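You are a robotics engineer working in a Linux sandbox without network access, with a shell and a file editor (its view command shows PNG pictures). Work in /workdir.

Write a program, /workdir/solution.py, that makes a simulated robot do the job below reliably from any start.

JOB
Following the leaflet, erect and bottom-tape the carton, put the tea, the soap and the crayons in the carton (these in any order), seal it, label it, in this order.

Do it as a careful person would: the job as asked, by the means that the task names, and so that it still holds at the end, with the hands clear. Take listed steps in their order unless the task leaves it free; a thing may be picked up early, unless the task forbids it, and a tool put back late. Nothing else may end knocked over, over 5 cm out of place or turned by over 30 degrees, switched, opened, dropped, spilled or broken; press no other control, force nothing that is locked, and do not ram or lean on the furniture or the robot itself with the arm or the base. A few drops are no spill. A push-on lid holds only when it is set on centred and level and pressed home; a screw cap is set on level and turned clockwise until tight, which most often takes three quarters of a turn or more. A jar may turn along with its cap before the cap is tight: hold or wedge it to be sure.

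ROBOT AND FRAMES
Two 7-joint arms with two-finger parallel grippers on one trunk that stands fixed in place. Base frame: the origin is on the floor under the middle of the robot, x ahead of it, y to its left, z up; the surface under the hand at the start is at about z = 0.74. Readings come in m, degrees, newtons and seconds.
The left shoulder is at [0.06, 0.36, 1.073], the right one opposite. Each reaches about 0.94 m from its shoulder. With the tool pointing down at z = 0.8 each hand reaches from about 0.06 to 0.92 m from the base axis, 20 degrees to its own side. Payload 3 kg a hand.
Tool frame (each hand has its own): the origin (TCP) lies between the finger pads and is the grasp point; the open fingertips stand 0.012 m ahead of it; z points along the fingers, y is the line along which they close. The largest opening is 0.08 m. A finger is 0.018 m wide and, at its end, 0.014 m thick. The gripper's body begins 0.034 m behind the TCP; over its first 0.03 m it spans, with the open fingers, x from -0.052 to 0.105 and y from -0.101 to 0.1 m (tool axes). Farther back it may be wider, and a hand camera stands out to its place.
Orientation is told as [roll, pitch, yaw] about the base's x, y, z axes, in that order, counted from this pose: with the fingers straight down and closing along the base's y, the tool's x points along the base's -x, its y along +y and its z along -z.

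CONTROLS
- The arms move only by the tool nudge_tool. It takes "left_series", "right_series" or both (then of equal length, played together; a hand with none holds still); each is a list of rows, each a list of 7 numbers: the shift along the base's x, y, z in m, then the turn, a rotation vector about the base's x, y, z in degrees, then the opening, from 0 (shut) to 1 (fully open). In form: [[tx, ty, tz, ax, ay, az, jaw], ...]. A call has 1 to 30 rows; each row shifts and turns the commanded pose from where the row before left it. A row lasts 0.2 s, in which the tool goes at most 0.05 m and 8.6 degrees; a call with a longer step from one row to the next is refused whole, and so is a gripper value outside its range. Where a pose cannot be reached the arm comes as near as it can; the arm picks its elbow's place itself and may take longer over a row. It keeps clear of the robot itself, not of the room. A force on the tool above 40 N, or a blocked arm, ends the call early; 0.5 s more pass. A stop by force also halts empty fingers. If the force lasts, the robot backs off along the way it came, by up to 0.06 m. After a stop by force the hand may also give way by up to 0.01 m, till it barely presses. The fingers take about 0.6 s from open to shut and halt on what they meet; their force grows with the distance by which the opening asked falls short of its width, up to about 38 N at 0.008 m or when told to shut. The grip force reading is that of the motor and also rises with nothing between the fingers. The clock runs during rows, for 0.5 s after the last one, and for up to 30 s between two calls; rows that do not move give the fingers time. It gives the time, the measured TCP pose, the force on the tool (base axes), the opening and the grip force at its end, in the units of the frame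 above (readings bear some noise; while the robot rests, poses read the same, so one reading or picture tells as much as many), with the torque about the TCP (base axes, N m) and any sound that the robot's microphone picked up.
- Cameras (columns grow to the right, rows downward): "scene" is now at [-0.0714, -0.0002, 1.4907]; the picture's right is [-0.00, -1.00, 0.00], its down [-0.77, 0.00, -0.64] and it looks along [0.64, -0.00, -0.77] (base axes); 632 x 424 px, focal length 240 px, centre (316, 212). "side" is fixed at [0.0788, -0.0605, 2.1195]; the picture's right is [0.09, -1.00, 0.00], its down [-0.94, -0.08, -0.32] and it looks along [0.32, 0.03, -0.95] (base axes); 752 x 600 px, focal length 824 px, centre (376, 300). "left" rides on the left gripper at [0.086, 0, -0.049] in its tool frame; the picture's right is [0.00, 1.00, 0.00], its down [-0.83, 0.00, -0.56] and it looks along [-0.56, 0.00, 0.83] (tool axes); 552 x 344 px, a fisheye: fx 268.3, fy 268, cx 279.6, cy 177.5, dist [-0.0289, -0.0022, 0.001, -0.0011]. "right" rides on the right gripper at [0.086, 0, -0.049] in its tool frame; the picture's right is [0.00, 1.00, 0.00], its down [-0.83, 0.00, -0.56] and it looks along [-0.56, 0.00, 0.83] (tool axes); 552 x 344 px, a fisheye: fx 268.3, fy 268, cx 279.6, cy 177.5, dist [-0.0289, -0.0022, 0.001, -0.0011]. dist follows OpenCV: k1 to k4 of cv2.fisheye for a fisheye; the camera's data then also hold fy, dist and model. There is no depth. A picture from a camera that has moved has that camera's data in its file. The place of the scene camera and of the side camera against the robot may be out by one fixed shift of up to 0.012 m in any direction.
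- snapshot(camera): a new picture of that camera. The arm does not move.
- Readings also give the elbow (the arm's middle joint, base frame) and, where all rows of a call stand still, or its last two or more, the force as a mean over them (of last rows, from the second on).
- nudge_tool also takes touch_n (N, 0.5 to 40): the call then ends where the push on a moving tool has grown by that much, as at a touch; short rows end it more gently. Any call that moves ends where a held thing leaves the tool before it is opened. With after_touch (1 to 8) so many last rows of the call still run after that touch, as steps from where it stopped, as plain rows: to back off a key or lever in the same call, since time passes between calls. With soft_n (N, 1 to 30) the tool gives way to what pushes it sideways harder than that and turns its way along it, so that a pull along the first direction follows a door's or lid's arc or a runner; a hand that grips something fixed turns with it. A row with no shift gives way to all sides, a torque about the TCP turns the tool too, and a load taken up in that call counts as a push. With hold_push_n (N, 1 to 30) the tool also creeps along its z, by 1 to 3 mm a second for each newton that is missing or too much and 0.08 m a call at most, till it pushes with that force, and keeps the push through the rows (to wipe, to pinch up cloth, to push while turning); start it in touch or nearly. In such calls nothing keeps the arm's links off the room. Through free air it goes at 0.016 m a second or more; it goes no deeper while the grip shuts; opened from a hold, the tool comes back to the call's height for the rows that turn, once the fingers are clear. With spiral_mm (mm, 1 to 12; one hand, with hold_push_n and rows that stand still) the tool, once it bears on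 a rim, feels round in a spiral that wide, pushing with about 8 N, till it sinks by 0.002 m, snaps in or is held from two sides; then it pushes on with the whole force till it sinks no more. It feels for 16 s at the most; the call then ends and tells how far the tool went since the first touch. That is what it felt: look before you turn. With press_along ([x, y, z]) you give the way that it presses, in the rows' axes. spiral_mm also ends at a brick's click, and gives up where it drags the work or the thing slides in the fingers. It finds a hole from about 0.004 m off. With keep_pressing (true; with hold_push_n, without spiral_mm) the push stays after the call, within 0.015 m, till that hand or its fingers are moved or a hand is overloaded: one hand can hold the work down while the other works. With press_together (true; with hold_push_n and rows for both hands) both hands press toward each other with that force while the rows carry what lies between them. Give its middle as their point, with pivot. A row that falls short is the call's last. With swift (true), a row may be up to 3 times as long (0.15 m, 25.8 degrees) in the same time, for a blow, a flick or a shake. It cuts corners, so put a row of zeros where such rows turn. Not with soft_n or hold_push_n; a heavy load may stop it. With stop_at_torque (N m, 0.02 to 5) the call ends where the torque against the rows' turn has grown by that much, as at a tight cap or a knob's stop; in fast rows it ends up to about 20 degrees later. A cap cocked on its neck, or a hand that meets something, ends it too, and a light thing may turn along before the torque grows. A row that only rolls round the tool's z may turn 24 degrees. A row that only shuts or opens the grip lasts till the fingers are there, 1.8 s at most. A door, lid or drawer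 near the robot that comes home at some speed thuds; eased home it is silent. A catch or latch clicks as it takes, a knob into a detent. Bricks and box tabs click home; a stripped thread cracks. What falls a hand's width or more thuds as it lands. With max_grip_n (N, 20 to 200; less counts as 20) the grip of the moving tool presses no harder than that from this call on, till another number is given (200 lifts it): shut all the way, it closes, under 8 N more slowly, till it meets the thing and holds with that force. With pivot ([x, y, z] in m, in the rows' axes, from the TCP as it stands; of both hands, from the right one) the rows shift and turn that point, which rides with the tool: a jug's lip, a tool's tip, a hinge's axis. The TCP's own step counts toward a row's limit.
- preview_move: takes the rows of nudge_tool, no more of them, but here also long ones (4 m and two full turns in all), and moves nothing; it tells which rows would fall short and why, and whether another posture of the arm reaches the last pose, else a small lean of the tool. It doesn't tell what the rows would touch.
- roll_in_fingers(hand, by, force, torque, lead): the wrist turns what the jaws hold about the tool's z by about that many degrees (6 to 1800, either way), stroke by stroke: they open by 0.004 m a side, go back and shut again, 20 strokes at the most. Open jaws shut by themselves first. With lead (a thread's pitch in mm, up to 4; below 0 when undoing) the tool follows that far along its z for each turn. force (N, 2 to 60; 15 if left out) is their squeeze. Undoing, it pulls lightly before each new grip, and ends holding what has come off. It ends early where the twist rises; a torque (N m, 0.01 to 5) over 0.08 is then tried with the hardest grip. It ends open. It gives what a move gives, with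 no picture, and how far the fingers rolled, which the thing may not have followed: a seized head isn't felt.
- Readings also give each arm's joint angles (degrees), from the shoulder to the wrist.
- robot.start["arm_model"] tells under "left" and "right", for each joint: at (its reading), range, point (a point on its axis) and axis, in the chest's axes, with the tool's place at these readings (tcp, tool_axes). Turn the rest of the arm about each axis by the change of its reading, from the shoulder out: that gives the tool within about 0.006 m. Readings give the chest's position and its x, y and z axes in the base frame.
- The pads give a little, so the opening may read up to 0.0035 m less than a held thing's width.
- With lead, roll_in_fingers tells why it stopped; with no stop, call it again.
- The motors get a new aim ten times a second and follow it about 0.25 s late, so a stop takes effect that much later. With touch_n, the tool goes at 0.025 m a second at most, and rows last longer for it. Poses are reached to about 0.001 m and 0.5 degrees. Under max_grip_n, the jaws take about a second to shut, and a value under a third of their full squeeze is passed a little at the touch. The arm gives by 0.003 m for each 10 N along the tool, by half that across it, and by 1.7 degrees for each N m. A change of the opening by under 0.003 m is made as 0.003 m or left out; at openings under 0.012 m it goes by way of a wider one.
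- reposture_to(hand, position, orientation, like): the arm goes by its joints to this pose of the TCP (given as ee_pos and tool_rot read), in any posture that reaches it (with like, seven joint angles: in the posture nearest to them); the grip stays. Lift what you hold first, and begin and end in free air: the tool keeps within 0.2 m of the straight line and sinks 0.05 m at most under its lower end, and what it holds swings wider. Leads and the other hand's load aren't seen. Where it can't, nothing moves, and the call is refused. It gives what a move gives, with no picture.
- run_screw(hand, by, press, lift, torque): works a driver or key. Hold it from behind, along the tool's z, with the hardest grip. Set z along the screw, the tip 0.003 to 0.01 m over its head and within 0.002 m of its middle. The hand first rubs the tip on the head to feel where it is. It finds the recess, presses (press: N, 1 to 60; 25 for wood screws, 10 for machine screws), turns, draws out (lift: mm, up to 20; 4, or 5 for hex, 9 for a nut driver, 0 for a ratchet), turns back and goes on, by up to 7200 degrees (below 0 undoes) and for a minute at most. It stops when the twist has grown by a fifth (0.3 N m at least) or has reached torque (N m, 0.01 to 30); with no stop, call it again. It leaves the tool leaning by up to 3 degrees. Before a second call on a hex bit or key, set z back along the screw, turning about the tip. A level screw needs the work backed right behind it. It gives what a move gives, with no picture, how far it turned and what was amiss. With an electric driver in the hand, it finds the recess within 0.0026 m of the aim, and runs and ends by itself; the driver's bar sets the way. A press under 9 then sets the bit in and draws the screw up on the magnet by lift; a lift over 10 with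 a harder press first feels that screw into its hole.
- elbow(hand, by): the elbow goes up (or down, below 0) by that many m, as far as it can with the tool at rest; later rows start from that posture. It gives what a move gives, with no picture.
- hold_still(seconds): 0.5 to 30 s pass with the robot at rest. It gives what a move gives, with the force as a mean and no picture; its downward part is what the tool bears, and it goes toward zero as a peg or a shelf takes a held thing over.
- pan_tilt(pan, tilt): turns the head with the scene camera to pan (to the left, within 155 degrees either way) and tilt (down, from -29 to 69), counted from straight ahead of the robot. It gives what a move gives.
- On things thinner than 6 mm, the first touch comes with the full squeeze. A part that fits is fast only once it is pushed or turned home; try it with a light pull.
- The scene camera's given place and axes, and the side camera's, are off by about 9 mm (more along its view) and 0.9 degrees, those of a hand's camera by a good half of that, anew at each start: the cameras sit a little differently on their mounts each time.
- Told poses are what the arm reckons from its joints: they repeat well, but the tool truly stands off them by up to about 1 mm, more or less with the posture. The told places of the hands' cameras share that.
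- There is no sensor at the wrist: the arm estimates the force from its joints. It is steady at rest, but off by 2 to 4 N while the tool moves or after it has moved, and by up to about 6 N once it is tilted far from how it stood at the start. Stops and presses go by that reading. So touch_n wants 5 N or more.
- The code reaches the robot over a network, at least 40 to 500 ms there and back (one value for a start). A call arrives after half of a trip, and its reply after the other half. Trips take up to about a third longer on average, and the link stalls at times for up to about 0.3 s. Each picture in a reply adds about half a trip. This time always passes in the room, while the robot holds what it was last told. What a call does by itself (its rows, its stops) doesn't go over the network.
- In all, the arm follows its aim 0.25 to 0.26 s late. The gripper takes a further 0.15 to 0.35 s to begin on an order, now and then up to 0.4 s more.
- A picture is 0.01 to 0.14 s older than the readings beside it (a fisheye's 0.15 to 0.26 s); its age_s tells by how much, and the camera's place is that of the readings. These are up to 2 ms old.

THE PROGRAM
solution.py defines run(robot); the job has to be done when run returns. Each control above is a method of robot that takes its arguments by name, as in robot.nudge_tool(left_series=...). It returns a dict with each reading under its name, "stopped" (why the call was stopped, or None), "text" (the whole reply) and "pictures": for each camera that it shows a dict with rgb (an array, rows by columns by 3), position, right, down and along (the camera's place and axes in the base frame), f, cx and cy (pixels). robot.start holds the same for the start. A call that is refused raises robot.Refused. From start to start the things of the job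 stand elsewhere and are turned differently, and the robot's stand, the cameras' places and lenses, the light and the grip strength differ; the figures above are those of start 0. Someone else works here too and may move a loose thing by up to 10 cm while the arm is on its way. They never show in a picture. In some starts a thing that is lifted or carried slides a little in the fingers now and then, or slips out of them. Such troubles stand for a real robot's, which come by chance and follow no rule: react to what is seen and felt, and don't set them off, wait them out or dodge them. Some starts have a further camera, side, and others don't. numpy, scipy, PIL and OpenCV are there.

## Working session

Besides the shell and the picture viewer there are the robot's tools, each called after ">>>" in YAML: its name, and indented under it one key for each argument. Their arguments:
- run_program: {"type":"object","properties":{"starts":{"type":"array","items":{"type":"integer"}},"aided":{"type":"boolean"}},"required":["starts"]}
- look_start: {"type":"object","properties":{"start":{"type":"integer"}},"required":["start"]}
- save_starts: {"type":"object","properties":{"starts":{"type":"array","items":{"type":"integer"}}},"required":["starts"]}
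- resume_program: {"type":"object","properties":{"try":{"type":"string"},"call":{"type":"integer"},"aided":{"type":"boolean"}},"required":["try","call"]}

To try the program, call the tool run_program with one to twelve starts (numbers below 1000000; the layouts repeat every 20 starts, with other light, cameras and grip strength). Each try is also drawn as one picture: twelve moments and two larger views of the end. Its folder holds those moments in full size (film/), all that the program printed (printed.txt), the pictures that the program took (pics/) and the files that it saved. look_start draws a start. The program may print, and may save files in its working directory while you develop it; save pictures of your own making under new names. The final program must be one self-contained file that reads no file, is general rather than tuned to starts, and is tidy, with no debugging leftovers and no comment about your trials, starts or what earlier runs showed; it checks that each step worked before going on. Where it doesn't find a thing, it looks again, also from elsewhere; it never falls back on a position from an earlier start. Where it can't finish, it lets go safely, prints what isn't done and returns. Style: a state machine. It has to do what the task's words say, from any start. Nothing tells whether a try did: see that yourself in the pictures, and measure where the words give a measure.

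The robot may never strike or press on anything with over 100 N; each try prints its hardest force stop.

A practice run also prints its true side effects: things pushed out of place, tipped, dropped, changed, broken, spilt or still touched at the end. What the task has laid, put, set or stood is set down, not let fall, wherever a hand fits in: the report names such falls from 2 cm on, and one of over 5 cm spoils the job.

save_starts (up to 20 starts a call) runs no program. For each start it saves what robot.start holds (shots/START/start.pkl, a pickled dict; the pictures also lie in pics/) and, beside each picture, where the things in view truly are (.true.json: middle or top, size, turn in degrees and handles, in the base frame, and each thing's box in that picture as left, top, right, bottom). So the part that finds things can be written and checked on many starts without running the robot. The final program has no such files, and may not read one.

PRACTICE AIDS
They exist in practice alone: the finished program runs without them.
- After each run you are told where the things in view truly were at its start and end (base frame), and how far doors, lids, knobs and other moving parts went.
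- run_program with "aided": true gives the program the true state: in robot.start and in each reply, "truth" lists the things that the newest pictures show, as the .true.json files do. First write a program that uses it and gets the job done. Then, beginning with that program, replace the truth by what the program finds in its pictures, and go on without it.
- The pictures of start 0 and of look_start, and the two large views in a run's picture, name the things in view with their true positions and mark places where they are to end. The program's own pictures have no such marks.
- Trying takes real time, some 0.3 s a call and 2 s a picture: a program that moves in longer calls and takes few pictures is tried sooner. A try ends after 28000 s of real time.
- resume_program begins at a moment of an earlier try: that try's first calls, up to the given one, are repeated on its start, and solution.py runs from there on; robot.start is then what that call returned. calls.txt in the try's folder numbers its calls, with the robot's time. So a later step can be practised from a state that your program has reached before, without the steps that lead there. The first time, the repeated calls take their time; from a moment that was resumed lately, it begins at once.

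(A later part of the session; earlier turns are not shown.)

```bash
cd /workdir && cat src/b_eyes.py src/c_plan.py
```

```text
# ---------------------------------------------------------------------------- seeing

def viewing(hand, target, offset):
    """The pose that looks at a target from about this offset, but not from too near the shoulder."""
    x, y, _ = target + offset - SHOULDER[hand]
    eye = target + offset + max(np.sqrt(max(0.33 ** 2 - y ** 2, 0)) - x, 0) * X
    return looking(eye, target, unit((target - eye + 0.12 * (target - SHOULDER[hand])) * (1, 1, 0) + max(eye[0] - target[0], 0) * X))


class Eyes:
    """Finds things with the hand cameras."""

    def __init__(self, robot, arms):
        self.robot, self.arms = robot, arms

    def picture(self, hand):
        return self.robot.snapshot(camera=hand)['pictures'][hand]

    def pictures_from(self, **poses):
        away = {h: pose for h, pose in poses.items() if np.linalg.norm(self.arms.aim[h].p - pose.p) > 0.02}
        if away:
            self.arms.travel(exact=False, **away)
        return [self.picture(h) for h in poses]

    def calibrate(self):
        views = []
        for x, out, z, aim, roll in ((0.42, 0.1, 1.12, 0.62, 45), (0.3, -0.03, 1.08, 0.7, 0), (0.45, 0.05, 1.15, 0.62, -50),
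                                     (0.58, 0.0, 1.22, 0.6, 0)):
            poses = {}
            for h, side in SIDE.items():
                y = 0.09 + side * 0.29
                poses[h] = looking(vec(x, y + side * out, z), vec(aim, y - side * 0.1, TABLE), level(-side * roll))
            views.append(self.pictures_from(**poses))
        self.fit_mounts(views)

    def survey(self):
        return self.find_all(self.pictures_from(**Arms.PARK))

    def flat(self, guess):
        poses = {h: viewing(h, guess() + 0.03 * X, vec(-0.17, side * 0.2, 0.33)) for h, side in SIDE.items()}
        return self.fit_flat(self.pictures_from(**poses), guess)

    def carton(self, guess, hands):
        middle = guess.box(up=RIM[guess.end] - 0.04)
        poses = {h: viewing(h, middle + vec(0.02, -SIDE[h] * 0.03, 0), vec(-0.17, SIDE[h] * 0.25, 0.29)) for h in hands}
        return self.fit_carton(self.pictures_from(**poses), guess)

    def good(self, name, guess):
        out = unit((guess() - SHOULDER['right']) * (1, 1, 0))
        return self.fit_good(self.pictures_from(right=viewing('right', guess(), 0.3 * UP - 0.13 * out)), name, guess)

    def gun(self, guess):
        return self.fit_gun(self.pictures_from(left=viewing('left', guess(0.01), 0.29 * UP - 0.11 * guess.a)), guess)

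    def gun_in_hand(self, box):
        hand = self.arms.pose('left')
        return self.fit_slip(self.pictures_from(right=viewing('right', hand.p - 0.03 * UP, vec(-0.17, -0.24, 0.04))), hand)

    def label(self, guess):
        return self.fit_label(self.pictures_from(right=looking(guess(-0.09, -0.03, 0.29), guess(-0.01, 0, FEEDER[2]), guess.a)), guess)


# ---------------------------------------------------------------------------- hand poses of the steps
# flat: the folded carton's middle, heading from its short panel to its long one; the bottom flaps are
# on its right. box: the standing carton's middle, heading along the seam; the front wall is on its left.

def pinning(flat, height):
    """The left fingertips on the short panel of the flat carton."""
    return touching(flat(-0.105, 0, height), leaning(flat.a, 33, True), 0.7, (-0.008, 0, 0.012))


def lifting_flap(flat, angle, radius):
    """One right pad against the edge of the long bottom flap, which has risen by angle."""
    tilt = np.interp(angle, (25, 65), (15, 25))
    edge = flat(0.049, -0.051 - radius * cos(angle), 0.009 + radius * sin(angle))
    return touching(edge, tool_axes(flat.n * sin(tilt) - UP * cos(tilt), flat.a), 0.75, (0, 0.03, 0.005))


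def opening(stand, skew):
    """The right hand holds the standing tube by its back flap; a left finger swings the short wall out to skew."""
    box = stand.moved(by=90 - skew / 2)
    wall, flap = level(box.heading + skew), UP * cos(28) - box.n * sin(28)
    corner = box(0.1) - 0.07 * wall
    pushed = corner + 0.115 * wall + 0.004 * level(box.heading + skew - 90) + 0.155 * UP
    held = corner - 0.08 * box.a - 0.002 * box.n + (RIM['bottom'] + 0.003) * UP + 0.047 * flap
    return (touching(pushed, leaning(-stand.n, 78, True), 1.0, (0, -0.04, 0.011)),
            Pose(held, tool_axes(-flap, -box.a), 0.0))


def squeezing(box, start_skew, skew, gap=0.0):
    """Shut fingertips on the tube's two sharp corners, as far apart as these are at skew."""
    line = unit(LENGTH * box.a + WIDTH * level(box.heading + start_skew))
    half = np.linalg.norm(0.2 * X + 0.14 * level(skew)) / 2 + 0.001 + gap
    facing = level(heading_of(line) + np.interp(skew, (110, 160), (0, 20)))
    return tuple(touching(box(up=0.15) + s * half * line, leaning(-s * facing, 80, True), 0.0) for s in (1, -1))


def holding_front_flap(box, skew):
    return Pose(box(up=RIM['bottom'] + 0.056) + WIDTH / 2 * level(box.heading + skew), leaning(box.a, 0))


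def spreading(box, rim, side, angle):
    """Shut fingertips inside a long flap that leans outward by angle."""
    radius = np.interp(angle, (80, 100), (0.053, 0.044))
    point = box(0, side * (0.069 + radius * sin(angle)), rim + radius * cos(angle))
    R = leaning(-side * box.n, np.interp(angle, (30, 80), (20, 0)))
    return touching(point, R, 0.0, (0.008 * np.clip((90 - angle) / 10, -1, 1), 0, 0.012))


def folding_end(box, rim, end, angle, radius, inward=-0.003):
    """Shut right fingertips on top of the edge of a short flap (end: 1 far, -1 near), folded in by angle."""
    ahead = end * (0.098 - radius * sin(angle) + 0.002 * cos(angle) - inward)
    return touching(box(ahead, 0.005, rim - 0.004 + radius * cos(angle) + CARD * sin(angle)), leaning(box.n, 0), 0.0)


def holding_ends(box, rim, depth):
    """The open right fingers on both short flaps."""
    return touching(box(0, -0.045, rim - depth), leaning(box.n, 0), 1.0)


def folding_side(box, rim, side, angle):
    """Shut fingertips outside a long flap that is folded in by angle."""
    radius, tilt = np.interp(angle, (-30, 50), (0.066, 0.05)), np.interp(angle, (-70, -40, 0, 60), (70, 82, 70, 62))
    point = box(0, side * (0.07 - radius * sin(angle) + CARD * cos(angle)), rim + radius * cos(angle) + CARD * sin(angle))
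    part = (-0.008 * np.clip((angle + tilt - 90) / 20, -1, 1), 0, 0.012)
    return touching(point, leaning(-side * box.n, tilt, True), 0.0, part)


def beside_flap(box, rim, side, angle):
    return folding_side(box, rim, side, angle).shifted(side * 0.025 * box.n)


def holding_seam(box, rim, depth):
    """The right fingers on both long flaps at the far end."""
    return touching(box(0.062, 0, rim + CARD - depth), leaning(level(box.heading + 140), 30), 0.9, (0.006, 0, 0.012))


def holding_lid(box, rim, depth):
    """The right fingers on the near right corner of the shut flaps."""
    return touching(box(-0.06, -0.045, rim + CARD - depth), leaning(box.n, 20), 0.3, (0.008, 0, 0.012))


# The roller's way as (ahead, height over the rim, the gun's dip, share of the twist). On a wall the hand is
# twisted against the handle, which turns a little between the pads and so presses the roller on like a spring.
# Raising the gun at the far wall brings the blade to the tape.
TAPE_START = ((-0.125, 0.09, 96, 0), (-0.125, -0.054, 96, 0))
TAPE_NEAR = ((-0.108, -0.049, 96, 0), (-0.108, -0.039, 96, 0.7), (-0.108, 0.003, 96, 0.7))
TAPE_CORNER = ((-0.108, 0.007, 98, 0.1), (-0.106, 0.018, 100, 0), (-0.1, 0.027, 102, 0), (-0.092, 0.026, 103, 0))
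TAPE_LAND = ((-0.091, 0.013, 103, 0), (-0.045, 0.013, 112, 0))
TAPE_TOP = ((-0.02, 0.013, 102, 0), (0.0, 0.013, 90, 0), (0.05, 0.012, 70, 0), (0.1, 0.009, 55, 0))
TAPE_FAR = ((0.107, 0.012, 50, 0), (0.119, 0.012, 40, 0), (0.122, -0.003, 32, 0), (0.114, -0.005, 32, 0),
            (0.114, -0.012, 32, -1), (0.114, -0.047, 34, -1))
TAPE_CUT = ((0.114, -0.047, 46, -1), (0.114, -0.047, 52, -1), (0.119, -0.047, 64, -1))
TAPE_END = ((0.119, -0.047, 64, 0), (0.135, -0.04, 70, 0), (0.135, 0.08, 80, 0))


def taping(box, rim, way, slip=(0, 0, 0), twist=10):
    """The left hand's poses that take the gun's roller along a way. slip: how the gun has moved between the pads."""
    poses = []
    for ahead, height, dip, share in way:
        nose = -cos(dip) * box.a - sin(dip) * UP
        grip = box(ahead, 0, rim + height) - np.stack([nose, np.cross(box.n, nose), box.n], 1) @ ROLLER
        R = tool_axes(-box.n, nose) @ turn(UP * share * twist) @ turn(Y * slip[2])
        poses.append(touching(grip, R, None, (slip[0], 0, slip[1])))
    return poses


def gripping_gun(gun, rolled=0.0):
    """The left hand on the handle of the gun, which lies on the table or is rolled up on the rim of its roll."""
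    rim, roll = gun(0.046, 0.061), turn(-rolled * gun.a)
    return Pose(rim + roll @ (gun(*GUN_GRIP) - rim), roll @ tool_axes(-UP, gun.a))


def clamping(box, side, turned, gap, lift=0.0):
    """Open fingertips gap off a long wall of the carton, which is turned by 0 to 180 from bottom up to upright."""
    slant = np.interp(turned, (0, 180), (35, -25))
    low = 0.105 if turned < 90 else RIM['bottom'] + CARD - 0.105
    height = 0.18 * sin(turned) + low * abs(cos(turned)) ** 1.5 + lift
    point = box(0, side * ((WIDTH + CARD) / 2 + gap + 0.008 * abs(sin(slant))), height)
    return touching(point, turn(box.n * turned) @ leaning(-side * box.n, 90 - slant), 1.0)


# The hand does not fit into the carton. So a low thing that goes on its floor is taken at one end and
# aslant, and hangs down to the floor when the hand stands upright; the crayons go on the soap.
Packing = namedtuple('Packing', 'off_centre tilt over_top ahead yaw')
PACKING = {'tea': Packing(0.014, 0, 0.003, -0.04, 180),
           'soap': Packing(0.037, 23, 0.005, 0.018, 0),
           'crayons': Packing(0.006, 0, 0.002, 0.035, 0)}


def gripping_good(name, spot, off_centre=0.0, tilt=0.0, over_top=-0.003, roll=0.0):
    _, width, height = GOODS[name]
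    R = turn(spot.a * roll) @ leaning(spot.a, tilt)
    return Pose(spot(-off_centre, 0, height + over_top), R, (width + 0.016 + abs(roll) * 0.0003) / 0.08)


def holding_label(label, ahead, height, jaw=None):
    """The right hand from behind and left of the label, which slopes down and ahead from between its fingers."""
    return Pose(label(ahead, 0.004, height), tool_axes(unit(label.a - UP) - label.n, -label.n), jaw)


def label_place(box):
    return box.moved(0, WIDTH / 4 - 0.001, 180)


def laying_label(label, lid, laid):
    """The right hand's pose when that much of the label's length lies on the lid."""
    free = (LABEL[0] - 0.008 - laid) * cos(45)
    return holding_label(label, LABEL[0] / 2 - laid - free, lid + free)


def pressing_label(label, ahead, left, height):
    return touching(label(ahead, left, height), leaning(label.n, 45), 0.0, (0.008, 0, 0.012))


# ---------------------------------------------------------------------------- room and reach

class Block:
    """The room that a thing takes; its near face may lean back by slope."""

    def __init__(self, spot, size, slope=0.0):
        self.spot, self.size, self.slope = spot, size, slope

    def gap(self, balls):
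        """How far the nearest of some balls (x, y, z, radius) keeps off."""
        a, n, z = np.moveaxis(self.spot.local(balls[..., :3]), -1, 0)
        length, width, height = self.size
        front = (self.slope * z - a - length / 2) / np.hypot(1, self.slope)
        out = np.stack([np.maximum(front, a - length / 2), abs(n) - width / 2, z - height])
        return (np.linalg.norm(np.maximum(out, 0), axis=0) + np.minimum(out.max(0), 0) - balls[..., 3]).min(-1)


def gun_blocks(gun):
    return [Block(gun.moved(-0.08, -0.016), (0.14, 0.024, 0.042)), Block(gun.moved(0.046, 0.008), (0.105, 0.11, 0.058)),
            Block(gun.moved(0.125, -0.04), (0.06, 0.05, 0.058))]


GUN_BALLS = ((-0.108, 0, 0, 0.016), (0.168, 0.037, 0, 0.027))


def hand_balls(pose, load=()):
    """The hand as balls (x, y, z, radius)."""
    half = 0.04 * (pose.jaw or 0)
    balls = [(0, y, z, r) for y in np.linspace(-0.08, 0.08, 7) for z, r in ((-0.056, 0.023), (-0.087, 0.026), (-0.135, 0.022))]
    balls += [(-0.032, 0, -0.063, 0.027), (0.09, 0, -0.068, 0.022), (0, 0, -0.15, 0.046), (0, 0, -0.235, 0.05)]
    balls += [(0, s * (half + y), z, r) for s in (1, -1) for y, z, r in ((0.007, 0.004, 0.008), (0.016, -0.022, 0.011))]
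    balls = np.array(balls + list(load))
    return np.c_[pose.p + balls[:, :3] @ pose.R.T, balls[:, 3]]


def sheet(spot, length, width, height=0.0):
    """Points (balls without size) all over a level rectangle."""
    grid = product(*(np.linspace(-side / 2, side / 2, int(side / 0.06) + 2) for side in (length, width)))
    return np.array([(*spot(a, n, height), 0) for a, n in grid])


def spread_over(places, balls):
    """A copy of the balls for each of the places."""
    return np.c_[places, np.zeros(len(places))][:, None] + balls


def cramped(gap):
    return np.maximum(1 - gap / 0.04, 0) ** 4


def awkward(p, R):
    """What it costs, counted as lost room, for the right hand to come down to a pose."""
    return 0.008 * np.maximum(strain('right', p, R), strain('right', p + 0.28 * UP, R)) ** 4


class Layout:
    """What stands where on the table, and the choice of places to work in."""

    def __init__(self, table, leaflet, label, gun, goods):
        self.table, self.gun, self.label, self.goods = table, gun, label, goods
        self.leaflet = Block(leaflet, LEAFLET, LEAFLET_SLOPE)
        self.work = self.stand = self.swept = None

    def fixed_blocks(self):
        return [self.leaflet, Block(self.label.moved(0.026), FEEDER), Block(self.label, (*LABEL, FEEDER[2]))]

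    def blocks(self, without=None):
        return (self.fixed_blocks() + gun_blocks(self.gun)
                + [Block(spot, GOODS[name]) for name, spot in self.goods.items() if name != without])

    def gap(self, balls, without=None):
        return np.min([block.gap(balls) for block in self.blocks(without)], 0)

    def inside_table(self, points):
        """How far points lie within the table's outline."""
        sides = unit(np.roll(self.table, -1, 0) - self.table)
        inward = np.c_[-sides[:, 1], sides[:, 0]]
        return (points[..., :2] @ inward.T - (self.table * inward).sum(1)).min(-1)

    def places(self):
        places = np.array([(x, y, 0) for x in np.arange(0.34, 0.66, 0.01) for y in np.arange(-0.06, 0.35, 0.01)])
        if self.inside_table(places).max() < 0.1:
            raise Trouble('there is no place to work on the table')
        return places[self.inside_table(places) > 0.09]

    def place_costs(self, places, empty_handed, with_gun, card, footprint):
        """How cramped some steps, given about the base's axis, are at each place; and the room that they sweep."""
        low = np.vstack([card] + [hand_balls(pose) for _, pose in empty_handed])
        swept = np.vstack([low] + [hand_balls(pose, GUN_BALLS if hand == 'left' else ()) for hand, pose in with_gun])
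        gaps = [block.gap(spread_over(places, swept)) for block in self.fixed_blocks()]
        gaps += [block.gap(spread_over(places, low)) for block in gun_blocks(self.gun)]
        gaps.append(self.inside_table(spread_over(places, footprint)).min(1) + 0.01)
        strains = [strain(hand, places + pose.p, pose.R) ** 4 for hand, pose in empty_handed + with_gun]
        return sum(map(cramped, gaps)) + sum(strains), swept

    def work_costs(self, places, heading):
        box = Spot(0, 0, heading)
        poses = [(h, clamping(box, s, turned, 0.02)) for h, s in SIDE.items() for turned in (0, 30, 90, 150, 180)]
        poses += [(h, beside_flap(box, rim, s, angle)) for h, s in SIDE.items() for rim, angle in zip(RIM.values(), (-55, -80))]
        poses.append(('right', folding_end(box, RIM['bottom'], 1, 0, FLAP)))
        with_gun = [('left', pose) for rim in RIM.values() for pose in taping(box, rim, TAPE_START + TAPE_FAR[2::3] + TAPE_END[1:2])]
        with_gun.append(('right', holding_seam(box, RIM['top'], 0)))
        corners = [clamping(box, side, turned, -0.012).p + turn(box.n * turned) @ (end * LENGTH / 2 * box.a + up * UP)
                   for turned, side, end, up in product(range(0, 181, 15), (1, -1), (1, -1), (-0.105, 0.07))]
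        card = np.vstack([sheet(box, 0.21, 0.27, 0.09), np.c_[corners, np.zeros(len(corners))]])
        return self.place_costs(places, poses, with_gun, card, sheet(box, LENGTH, WIDTH))

    def stand_costs(self, places, flat):
        stand = Spot(0, 0, 0)
        lying, tube = stand.moved(by=-90), stand.moved(by=72)
        pairs = [(pinning(lying, 0.01), lifting_flap(lying, 0, 0.08)), opening(stand, 0), opening(stand, 90),
                 squeezing(tube, 36, 36, 0.03), squeezing(tube, 36, 130)]
        card = np.vstack([sheet(Spot(0, 0, flat.heading).toward(lying, share), *FLAT) for share in np.linspace(0, 1, 13)])
        return self.place_costs(places, [item for pair in pairs for item in zip(HANDS, pair)], [], card, sheet(stand, 0.24, 0.1))

    def choose_places(self, flat):
        """Where to open the carton (stand) and where to do the rest (work): with most room and reach, and leaving room for the goods."""
        places = self.places()
        distance = np.linalg.norm((places - flat.origin)[:, :2], axis=1)
        headings = np.arange(-45, 6, 5)
        work_costs, work_swept = zip(*[self.work_costs(places, heading) for heading in headings])
        work_costs = np.array(work_costs) + 2 * distance ** 2 + 0.002 * abs(headings)[:, None]
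        stand_costs, stand_swept = self.stand_costs(places, flat)
        for _ in range(8):
            turned, work = np.unravel_index(work_costs.argmin(), work_costs.shape)
            work = places[work]
            stand = places[np.argmin(stand_costs + 0.2 * distance + 0.4 * np.linalg.norm(places - work, axis=1))]
            self.work, self.stand = Spot(*work[:2], headings[turned]), Spot(*stand[:2], 0)
            slide = [sheet(flat.toward(Spot(*stand[:2], flat.heading), share), *FLAT) for share in (0, 0.5)]
            slide += [sheet(self.stand.moved(by=50).toward(self.work, share), 0.24, 0.18) for share in (0, 0.5, 1)]
            self.swept = np.vstack([work_swept[turned] + (*work, 0), stand_swept + (*stand, 0)] + slide)
            if self.room_for_goods():
                return
            work_costs[:, places[:, 1] < work[1] + 0.03] += 3
            stand_costs[places[:, 1] < stand[1] + 0.03] += 1

    def labelling_place(self, box):
        """Where the sealed carton leaves room at the feeder and both hands reach its lid."""
        places, spot, lid = self.places(), Spot(0, 0, box.heading), RIM['top'] + CARD
        label = label_place(spot)
        poses = [('right', laying_label(label, lid, 0.02)), ('left', pressing_label(label, 0.04, -0.012, lid))]
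        costs, _ = self.place_costs(places, poses, [], *[sheet(spot, LENGTH, WIDTH)] * 2)
        at_feeder = np.vstack([hand_balls(holding_label(self.label, ahead, FEEDER[2])) for ahead in (-0.08, -0.04)])
        costs += cramped(Block(spot, (LENGTH, WIDTH, lid)).gap(spread_over(-places, at_feeder)))
        x, y, _ = places[np.argmin(costs + 0.5 * np.linalg.norm((places - box.origin)[:, :2], axis=1))]
        return Spot(x, y, box.heading)

    def room_for_goods(self):
        trial = copy(self)
        trial.goods = dict(self.goods)
        for name in self.in_the_way():
            trial.goods[name], room = trial.free_place(name)
            if room < 0.012:
                return False
        return True

    def in_the_way(self):
        return [name for name, spot in self.goods.items() if Block(spot, GOODS[name]).gap(self.swept) < 0.025]

    def best_grip(self, name, spot, styles):
        """Of some ways to grip a good, from either end: the first with room for the hand, and that room."""
        choices = []
        for rank, (style, by) in enumerate(product(styles, (0, 180))):
            pose = gripping_good(name, spot.moved(by=by), *style)
            room = self.gap(np.vstack([hand_balls(pose), hand_balls(pose.raised(0.1))]), name)
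            room = min(room, 0.008) - awkward(pose.p, pose.R)
            choices.append((1e-4 * (rank // 2) + 5e-6 * abs(wrap(spot.heading + by - 50)) - room, pose, spot.moved(by=by), room))
        return min(choices, key=lambda choice: choice[0])[1:]

    def free_place(self, name):
        """A spot for a good, out of the way of the work and with room to take it up again; and that room."""
        places = np.array([(x, y, 0) for x in np.arange(0.25, 0.85, 0.01) for y in np.arange(-0.6, 0.4, 0.01)])
        low = self.swept[self.swept[:, 2] - self.swept[:, 3] < TABLE + GOODS[name][2] + 0.025]
        work_gap = (np.linalg.norm(places[:, None, :2] - low[:, :2], axis=2) - low[:, 3]).min(1) - 0.055
        choices = []
        for heading in range(-30, 121, 30):
            spot = Spot(0, 0, heading)
            body = spread_over(places, sheet(spot, *GOODS[name][:2]))
            poses = gripping_good(name, spot), gripping_good(name, spot, *PACKING[name][:3])
            room = np.min([work_gap - 0.02, self.gap(body, name), self.inside_table(body).min(1) - 0.01,
                           self.gap(spread_over(places, np.vstack([*map(hand_balls, poses)])), name) + 0.01], 0)
            cost = (-np.minimum(room, 0.03) + 3 * sum(awkward(places + pose.p, pose.R) for pose in poses)
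                    + 0.01 * np.linalg.norm((places - self.goods[name].origin)[:, :2], axis=1))
            choices.append((cost.min(), Spot(*places[cost.argmin(), :2], heading), room[cost.argmin()]))
        return min(choices, key=lambda choice: choice[0])[1:]
```

```bash
cd /workdir && cat src/d_job.py
```

```text
# ---------------------------------------------------------------------------- the job

class Job:
    """The state machine. Each state is a method that returns the name of the next one."""

    def __init__(self, robot):
        self.arms = Arms(robot)
        self.eyes = Eyes(robot, self.arms)
        self.layout = self.flat = self.carton = self.gun_home = None
        self.state, self.visits = 'survey', Counter()

    def run(self):
        while self.state:
            try:
                self.state = getattr(self, self.state)()
            except Trouble as trouble:
                print(self.state, trouble)
                if self.state not in ('take_gun', 'pack', 'make_room', 'take_label') or 'force' in str(trouble):
                    raise

    def look_at_carton(self, hands=HANDS, **expected):
        self.carton = self.eyes.carton(self.carton._replace(**expected), hands)
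        return self.carton.box

    # ---- getting ready

    def survey(self):
        self.eyes.calibrate()
        self.layout, self.flat = self.eyes.survey()
        self.layout.choose_places(self.flat)
        return 'make_room'

    def make_room(self):
        for name in self.layout.in_the_way():
            self.put_aside(name)
        return 'lay_out'

    def put_aside(self, name):
        arms, layout = self.arms, self.layout
        layout.goods[name] = self.eyes.good(name, layout.goods[name])
        styles = [(off, tilt, -0.004, roll) for roll in (0, 10, -10, 20, -20) for off, tilt in ((0, 0), (0.015, 25))]
        pose, spot, _ = layout.best_grip(name, layout.goods[name], styles)
        goal, room = layout.free_place(name)
        if room < 0:
            raise Trouble(f'there is no room to put the {name} aside')
        self.take_good(name, pose)
        upright = turn(spot.a * np.degrees(np.arcsin(-pose.R[2, 1])))
        held = Pose(goal.world(spot.local(pose.p)), goal.axes @ spot.axes.T @ upright @ pose.R)
        arms.travel(right=held.raised(0.015))
        arms.move('right', held.raised(0.001), step=0.01)
        arms.grip('right', pose.jaw)
        arms.move('right', held.raised(0.1))
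        layout.goods[name] = goal

    def take_good(self, name, pose):
        self.arms.travel(right=pose.raised(0.05))
        seen, self.layout.goods[name] = self.layout.goods[name], self.eyes.fit_good([self.eyes.picture('right')], name, self.layout.goods[name])
        if not seen.near(self.layout.goods[name], 0.005, 5, 180):
            raise Trouble(f'the {name} has been moved')
        self.arms.move('right', pose, step=0.015)
        if abs(self.arms.grip('right', 0.0) - GOODS[name][1]) > 0.006:
            raise Trouble(f'the {name} is not between the fingers')

    # ---- erecting the carton

    def lay_out(self):
        """Slides the flat carton under the left fingertips to where it is opened, its bottom flaps toward the robot."""
        arms, goal = self.arms, self.layout.stand.moved(by=-90)
        self.flat = flat = self.eyes.flat(self.flat)
        if flat.near(goal, 0.025, 10):
            return 'stand_up'
        by = wrap(goal.heading - flat.heading)
        by += 3 * np.sign(by)                           # the card lags behind the fingers
        yaw = -60 - by / 2
        if not flat.near(goal, 0.04, 180):              # both fingers bear only if they slide abreast
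            yaw += wrap(heading_of(goal.origin - flat.origin) - yaw, 180)
            yaw += 180 * (yaw < -185) - 180 * (yaw > 55)
            by = np.clip(yaw + by, -185, 55) - yaw
        way = [flat] + [Spot(goal.x, goal.y, flat.heading + part) for part in np.linspace(0, by, 7)]
        self.flat = way[-1]
        way = [touching(spot(0.02, 0, 0.011), leaning(level(yaw + spot.heading - flat.heading), 0), 1.0) for spot in way]
        arms.park('right')
        arms.travel(left=way[0].raised(0.025))
        arms.press('left', way[0], 11)
        arms.move('left', *[pose.shifted(arms.aim['left'].p - way[0].p) for pose in way], step=0.02)
        arms.move('left', way[-1].raised(0.05))
        return 'lay_out'

    def stand_up(self):
        """Lifts a bottom flap, stands the carton up by it and swings it open once, after which it stands by itself."""
        arms, flat, stand = self.arms, self.flat, self.layout.stand
        arms.travel(left=pinning(flat, 0.025), right=lifting_flap(flat, 3, 0.082).raised(0.02))
        arms.go([pinning(flat, 0.002)], [lifting_flap(flat, 3, 0.082)], step=0.005)
        arms.move('right', *[lifting_flap(flat, a, 0.066) for a in (3, 12, 25, 40, 55)],
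                  lifting_flap(flat, 65, 0.064), lifting_flap(flat, 65, 0.042), step=0.006)
        grip = arms.aim['right']._replace(p=flat(0.049, -0.049 - 0.047 * cos(65), 0.01 + 0.047 * sin(65)), jaw=0.0)
        arms.move('right', grip, step=0.008)
        if not 0.0015 < arms.grip('right', 0.0) < 0.006:
            raise Trouble('the bottom flap is not between the fingers')
        pushing, holding = opening(stand, 3)
        ready = pushing.shifted(0.02 * stand.a)
        arms.move('left', arms.aim['left'].raised(0.05), ready.shifted(0.1 * stand.n))
        arms.move('right', Pose(grip.p + 0.08 * UP + 0.03 * flat.n, lifting_flap(flat, 0, 0).R), holding.raised(0.015), step=0.02)
        arms.move('right', holding.raised(0.015), holding.raised(0.015), holding, step=0.005)
        arms.move('left', ready, step=0.02)
        arms.go(*zip(*[opening(stand, skew) for skew in np.linspace(3, 90, 10)]), step=0.008)
        arms.wait(2)
        arms.go(*zip(*[opening(stand, skew) for skew in np.linspace(90, 35, 6)]), step=0.008)
        arms.grip('right', 0.5)
        arms.go([arms.aim['left'].shifted(0.08 * stand.n)], [arms.aim['right'].raised(0.07)])
        self.carton = Carton(stand.moved(by=72), 36, (0, 0, 0, 0), 'bottom')
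        return 'square'

    def square(self):
        """Pushes the sharp corners together well past square, so that the tube springs back to square."""
        box, skew = self.look_at_carton(), self.carton.skew
        if skew > 84:
            return 'place_tube'
        self.arms.travel(**dict(zip(HANDS, squeezing(box, skew, skew, 0.03))))
        self.arms.go(*zip(*[squeezing(box, skew, angle) for angle in np.linspace(skew, 132, 10)]), step=0.008)
        self.arms.wait(2)
        self.arms.go(*zip(*[squeezing(box, skew, angle) for angle in np.linspace(132, 60, 6)]), step=0.008)
        line = heading_of(LENGTH * box.a + WIDTH * level(box.heading + skew))
        self.carton = self.carton._replace(box=Spot(box.x, box.y, line - 35), skew=89)
        return 'square'

    def place_tube(self):
        """Takes the tube by its front flap to the work place."""
        arms, (box, skew, *_), work = self.arms, self.carton, self.layout.work
        if box.near(work, 0.015, 5):
            return 'spread'
        way = [holding_front_flap(box.toward(work, share), skew) for share in np.linspace(0, 1, 10)]
        arms.park('right')
        arms.travel(left=way[0].opened(0.6))
        if arms.grip('left', 0.0) < 0.0015:
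            raise Trouble('the front flap is not between the fingers')
        arms.move('left', *[pose.raised(0.002) for pose in way], way[-1], step=0.02)
        arms.grip('left', 0.4)
        self.look_at_carton(box=work)
        return 'place_tube'

    # ---- shutting an end

    def spread(self):
        """Bends the long flaps outward, clear of the short ones; at the top so far that the hand can reach in."""
        arms, box, rim = self.arms, self.carton.box, RIM[self.carton.end]
        most, rest = (80, 38) if self.carton.end == 'bottom' else (115, 67)

        def both(angles):
            return [[spreading(box, rim, side, angle) for angle in column] for side, column in zip((1, -1), np.transpose(angles))]

        start = -vec(*self.carton.flaps[2:])
        arms.travel(**{h: way[0] for h, way in zip(HANDS, both([start - 14]))})
        arms.go(*both([np.minimum(start + by, most) for by in np.linspace(0, most - start.min(), 14)]))
        arms.wait(1 if self.carton.end == 'bottom' else 4)
        arms.go(*both([(angle, angle) for angle in np.linspace(most, rest - 20, 5)]))
        self.look_at_carton(flaps=(0, 0, -rest, -rest))
        if max(self.carton.flaps[2:]) > 15 - rest:
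            return 'spread'
        return 'fold_ends' if self.carton.end == 'bottom' else 'pack'

    def fold_ends(self):
        """Folds a short flap in by pressing on its edge, which pins the light carton to the table meanwhile."""
        box, rim = self.carton.box, RIM[self.carton.end]
        standing = [i for i in (0, 1) if self.carton.flaps[i] < 40]
        if not standing:
            return 'fold_sides'
        flaps, end = list(self.carton.flaps), 2 * standing[0] - 1
        angles = np.linspace(flaps[standing[0]], 90, 10)
        way = [folding_end(box, rim, end, angle, np.interp(angle, (20, 60), (0.068, 0.074))) for angle in angles]
        self.arms.travel(left=Arms.PARK['left'], right=way[0].raised(0.015))
        self.arms.move('right', *way, step=0.004)
        self.arms.move('right', *[folding_end(box, rim, end, angle, 0.059, 0.013) for angle in (100, 110)], step=0.008)
        self.arms.move('right', *[folding_end(box, rim, end, angle, 0.075) for angle in range(90, 39, -10)], step=0.015)
        flaps[standing[0]] = 54
        self.look_at_carton(flaps=tuple(flaps))
        return 'fold_ends'

    def fold_sides(self):
        """Folds the long flaps over the short ones, which are held down for it, and creases them."""
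        arms, box, rim = self.arms, self.carton.box, RIM[self.carton.end]
        starts = {h: max(angle - 15, -80) for h, angle in zip(HANDS, self.carton.flaps[2:])}
        arms.travel(left=beside_flap(box, rim, 1, starts['left']), right=holding_ends(box, rim, -0.06))
        arms.move('right', holding_ends(box, rim, 0.02), step=0.01)
        for hand, side in SIDE.items():
            if hand == 'right':
                arms.travel(right=beside_flap(box, rim, side, starts[hand]))
            way = [folding_side(box, rim, side, angle) for angle in np.linspace(starts[hand], 90, 14)]
            arms.move(hand, *way, way[-1].raised(-0.007), step=0.008)
        arms.wait(8)
        arms.go(*[[folding_side(box, rim, side, angle) for angle in (75, 60, 45, 30, 10)] for side in (1, -1)])
        self.look_at_carton(flaps=(88, 88, 52, 52))
        return 'take_gun'

    def gun_way(self):
        """From over the gun's place to beside the carton. The gun is rolled on edge first, where its weight cannot twist it."""
        box, lying = self.carton.box, gripping_gun(self.layout.gun, 44)
        on_edge, hanging = taping(box.moved(left=0.1), RIM['bottom'], ((0.14, 0.18, 150, 0), (0.0, 0.1, 100, 0)))
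        return lying.at_height(0.2), on_edge._replace(p=vec(0.62, self.layout.gun.y / 2 + 0.12, TABLE + 0.44)), hanging

    def take_gun(self):
        self.layout.gun = gun = self.eyes.gun(self.layout.gun)
        pose = gripping_gun(gun).opened(0.55)
        behind = pose.shifted(-0.012 * gun.a)
        self.gun_home = self.gun_home or gun
        self.arms.travel(left=behind.raised(0.06))
        self.layout.gun = self.eyes.fit_gun([self.eyes.picture('left')], gun)
        if not gun.near(self.layout.gun, 0.005, 4):
            raise Trouble('the gun has been moved')
        self.arms.move('left', behind, pose, step=0.01)
        if abs(self.arms.grip('left', 0.0) - 0.022) > 0.004:
            raise Trouble("the gun's handle is not between the fingers")
        self.arms.move('left', *[gripping_gun(gun, rolled) for rolled in range(4, 45, 4)], exact=False)
        lifted, on_edge, hanging = self.gun_way()
        self.arms.move('left', lifted, on_edge, step=0.025, exact=False)
        self.arms.straighten('left')
        self.arms.cross('left', hanging)
        return 'tape'

    def tape(self):
        """Runs the gun up the near wall, along the seam and down the far wall, while the right hand holds the carton."""
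        arms, box, rim = self.arms, self.look_at_carton(['right']), RIM[self.carton.end]
        slip = vec(*self.eyes.gun_in_hand(box))
        twist = np.interp(arms.reading['left_grasp_force'], (20, 38), (22, 15))

        def roll(way, step):
            arms.move('left', *taping(box, rim, way, slip, twist), step=step)

        arms.travel(right=holding_seam(box, rim, -0.06))
        arms.press('right', holding_seam(box, rim, 0.004), 25)
        roll(TAPE_START, 0.025)
        roll(TAPE_NEAR, 0.005)
        roll(TAPE_CORNER, 0.005)
        landing = taping(box, rim, TAPE_LAND, slip)[0]
        arms.press('left', landing.raised(0.005), 8)
        slip[0] += arms.aim['left'].p[2] - landing.p[2]
        roll(TAPE_LAND, 0.005)
        clear = holding_lid(box, rim, -0.05)
        arms.move('right', arms.aim['right'].raised(0.02), arms.aim['right'].raised(0.04).shifted(-0.14 * box.n),
                  clear.shifted(0.06 * box.a - 0.12 * box.n))
        roll(TAPE_TOP, 0.008)
        arms.move('right', clear)
        arms.press('right', holding_lid(box, rim, 0.004), 20)
        roll(TAPE_FAR, 0.005)
        roll(TAPE_CUT, 0.005)
        roll(TAPE_END, 0.02)
        arms.move('right', clear)
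        self.carton = self.carton._replace(flaps=(90, 90, 90, 90))
        return 'return_gun'

    def return_gun(self):
        self.layout.gun = self.gun_home
        arms, pose = self.arms, gripping_gun(self.gun_home)
        _, on_edge, hanging = self.gun_way()
        arms.cross('left', hanging)
        arms.cross('left', on_edge)
        arms.move('left', pose.raised(0.15), pose.raised(0.06), step=0.025, exact=False)
        arms.move('left', pose, step=0.008)
        arms.grip('left', 0.55)
        arms.move('left', pose.shifted(-0.012 * self.layout.gun.a))
        self.look_at_carton()
        return 'turn_over' if self.carton.end == 'bottom' else 'take_label'

    # ---- turning it upright and packing it

    def turn_over(self):
        """Clamps the carton between the open fingertips of both hands and turns it end over end."""
        arms, box, work = self.arms, self.carton.box, self.layout.work

        def both(*stages):
            return [[clamping(box.toward(work, stage[0] / 180), side, *stage) for stage in stages] for side in (1, -1)]

        arms.travel(**{h: way[0] for h, way in zip(HANDS, both((0, 0.02)))})
        arms.go(*both((0, -0.005)), step=0.005)
        arms.go(*both(*[(turned, -0.005, 0.008) for turned in np.linspace(0, 180, 30)]))
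        arms.go(*both((180, -0.005)), step=0.004)
        arms.go(*both((180, 0.025)), step=0.01)
        self.look_at_carton(box=work, skew=180 - self.carton.skew, flaps=(0, 0, 0, 0), end='top')
        return 'spread'

    def pack(self):
        arms, layout = self.arms, self.layout
        if not layout.goods:
            return 'fold_ends'
        name = next(iter(layout.goods))
        style = PACKING[name]
        layout.goods[name] = self.eyes.good(name, layout.goods[name])
        pose, _, room = layout.best_grip(name, layout.goods[name], [style[:3]])
        if room < 0.003:
            self.put_aside(name)
            return 'pack'
        self.take_good(name, pose)
        arms.park('left')
        box = self.carton.box
        down = Pose(box(style.ahead, 0, 0.069), leaning(level(box.heading + style.yaw), 0))
        arms.travel(right=down.raised(0.035))
        arms.move('right', down, step=0.006)
        arms.grip('right', 0.8)
        arms.move('right', down.at_height(0.26))
        del layout.goods[name]
        self.look_at_carton()
        return 'pack'

    # ---- labelling

    def take_label(self):
        """Pinches the end of the label that stands out of the feeder and peels it off."""
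        arms, top = self.arms, FEEDER[2]
        arms.park('left')
        self.layout.label = label = self.eyes.label(self.layout.label)
        ready = holding_label(label, -0.08, top + 0.005, 0.4)
        arms.travel(right=ready)
        arms.move('right', holding_label(label, -0.04, top + 0.005), holding_label(label, -0.04, top + 0.013), step=0.006)
        arms.move('right', holding_label(label, -0.042, top + 0.017, 0.2))
        arms.move('right', holding_label(label, -0.044, top + 0.021, 0.0))
        arms.grip('right', 0.0)
        arms.move('right', holding_label(label, -0.04, top + 0.09), step=0.005)
        arms.move('right', holding_label(label, -0.04, top + 0.2))
        return 'stick_label'

    def stick_label(self):
        """Sets the label's free end on the front flap, pins it there, lets go and dabs it down all over."""
        arms, lid = self.arms, RIM['top'] + CARD
        label = label_place(self.carton.box)
        start = laying_label(label, lid, 0)
        arms.travel(left=pressing_label(label, 0.04, -0.16, lid + 0.04))
        arms.move('right', start.raised(0.1), start.raised(0.015))
        arms.move('right', start, laying_label(label, lid, 0.02), step=0.004)
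        arms.move('left', pressing_label(label, 0.04, -0.012, lid + 0.03), step=0.02)
        arms.go([pressing_label(label, 0.04, -0.012, lid - 0.002)], [laying_label(label, lid, 0.04)], step=0.004)
        arms.grip('right', 0.25)
        arms.move('right', arms.aim['right'].shifted(-0.04 * label.a), step=0.004)
        arms.move('right', arms.aim['right'].shifted(0.14 * label.n + 0.03 * UP))
        for left in (0, -0.02, 0.02):
            arms.move('left', *[pressing_label(label, ahead, left, lid + height)
                                for ahead in np.linspace(0.04, -0.04, 5) for height in (0.02, 0.003, -0.002, -0.002, 0.02)], step=0.012)
        self.look_at_carton()
        arms.park()
        return None


def run(robot):
    Job(robot).run()
```

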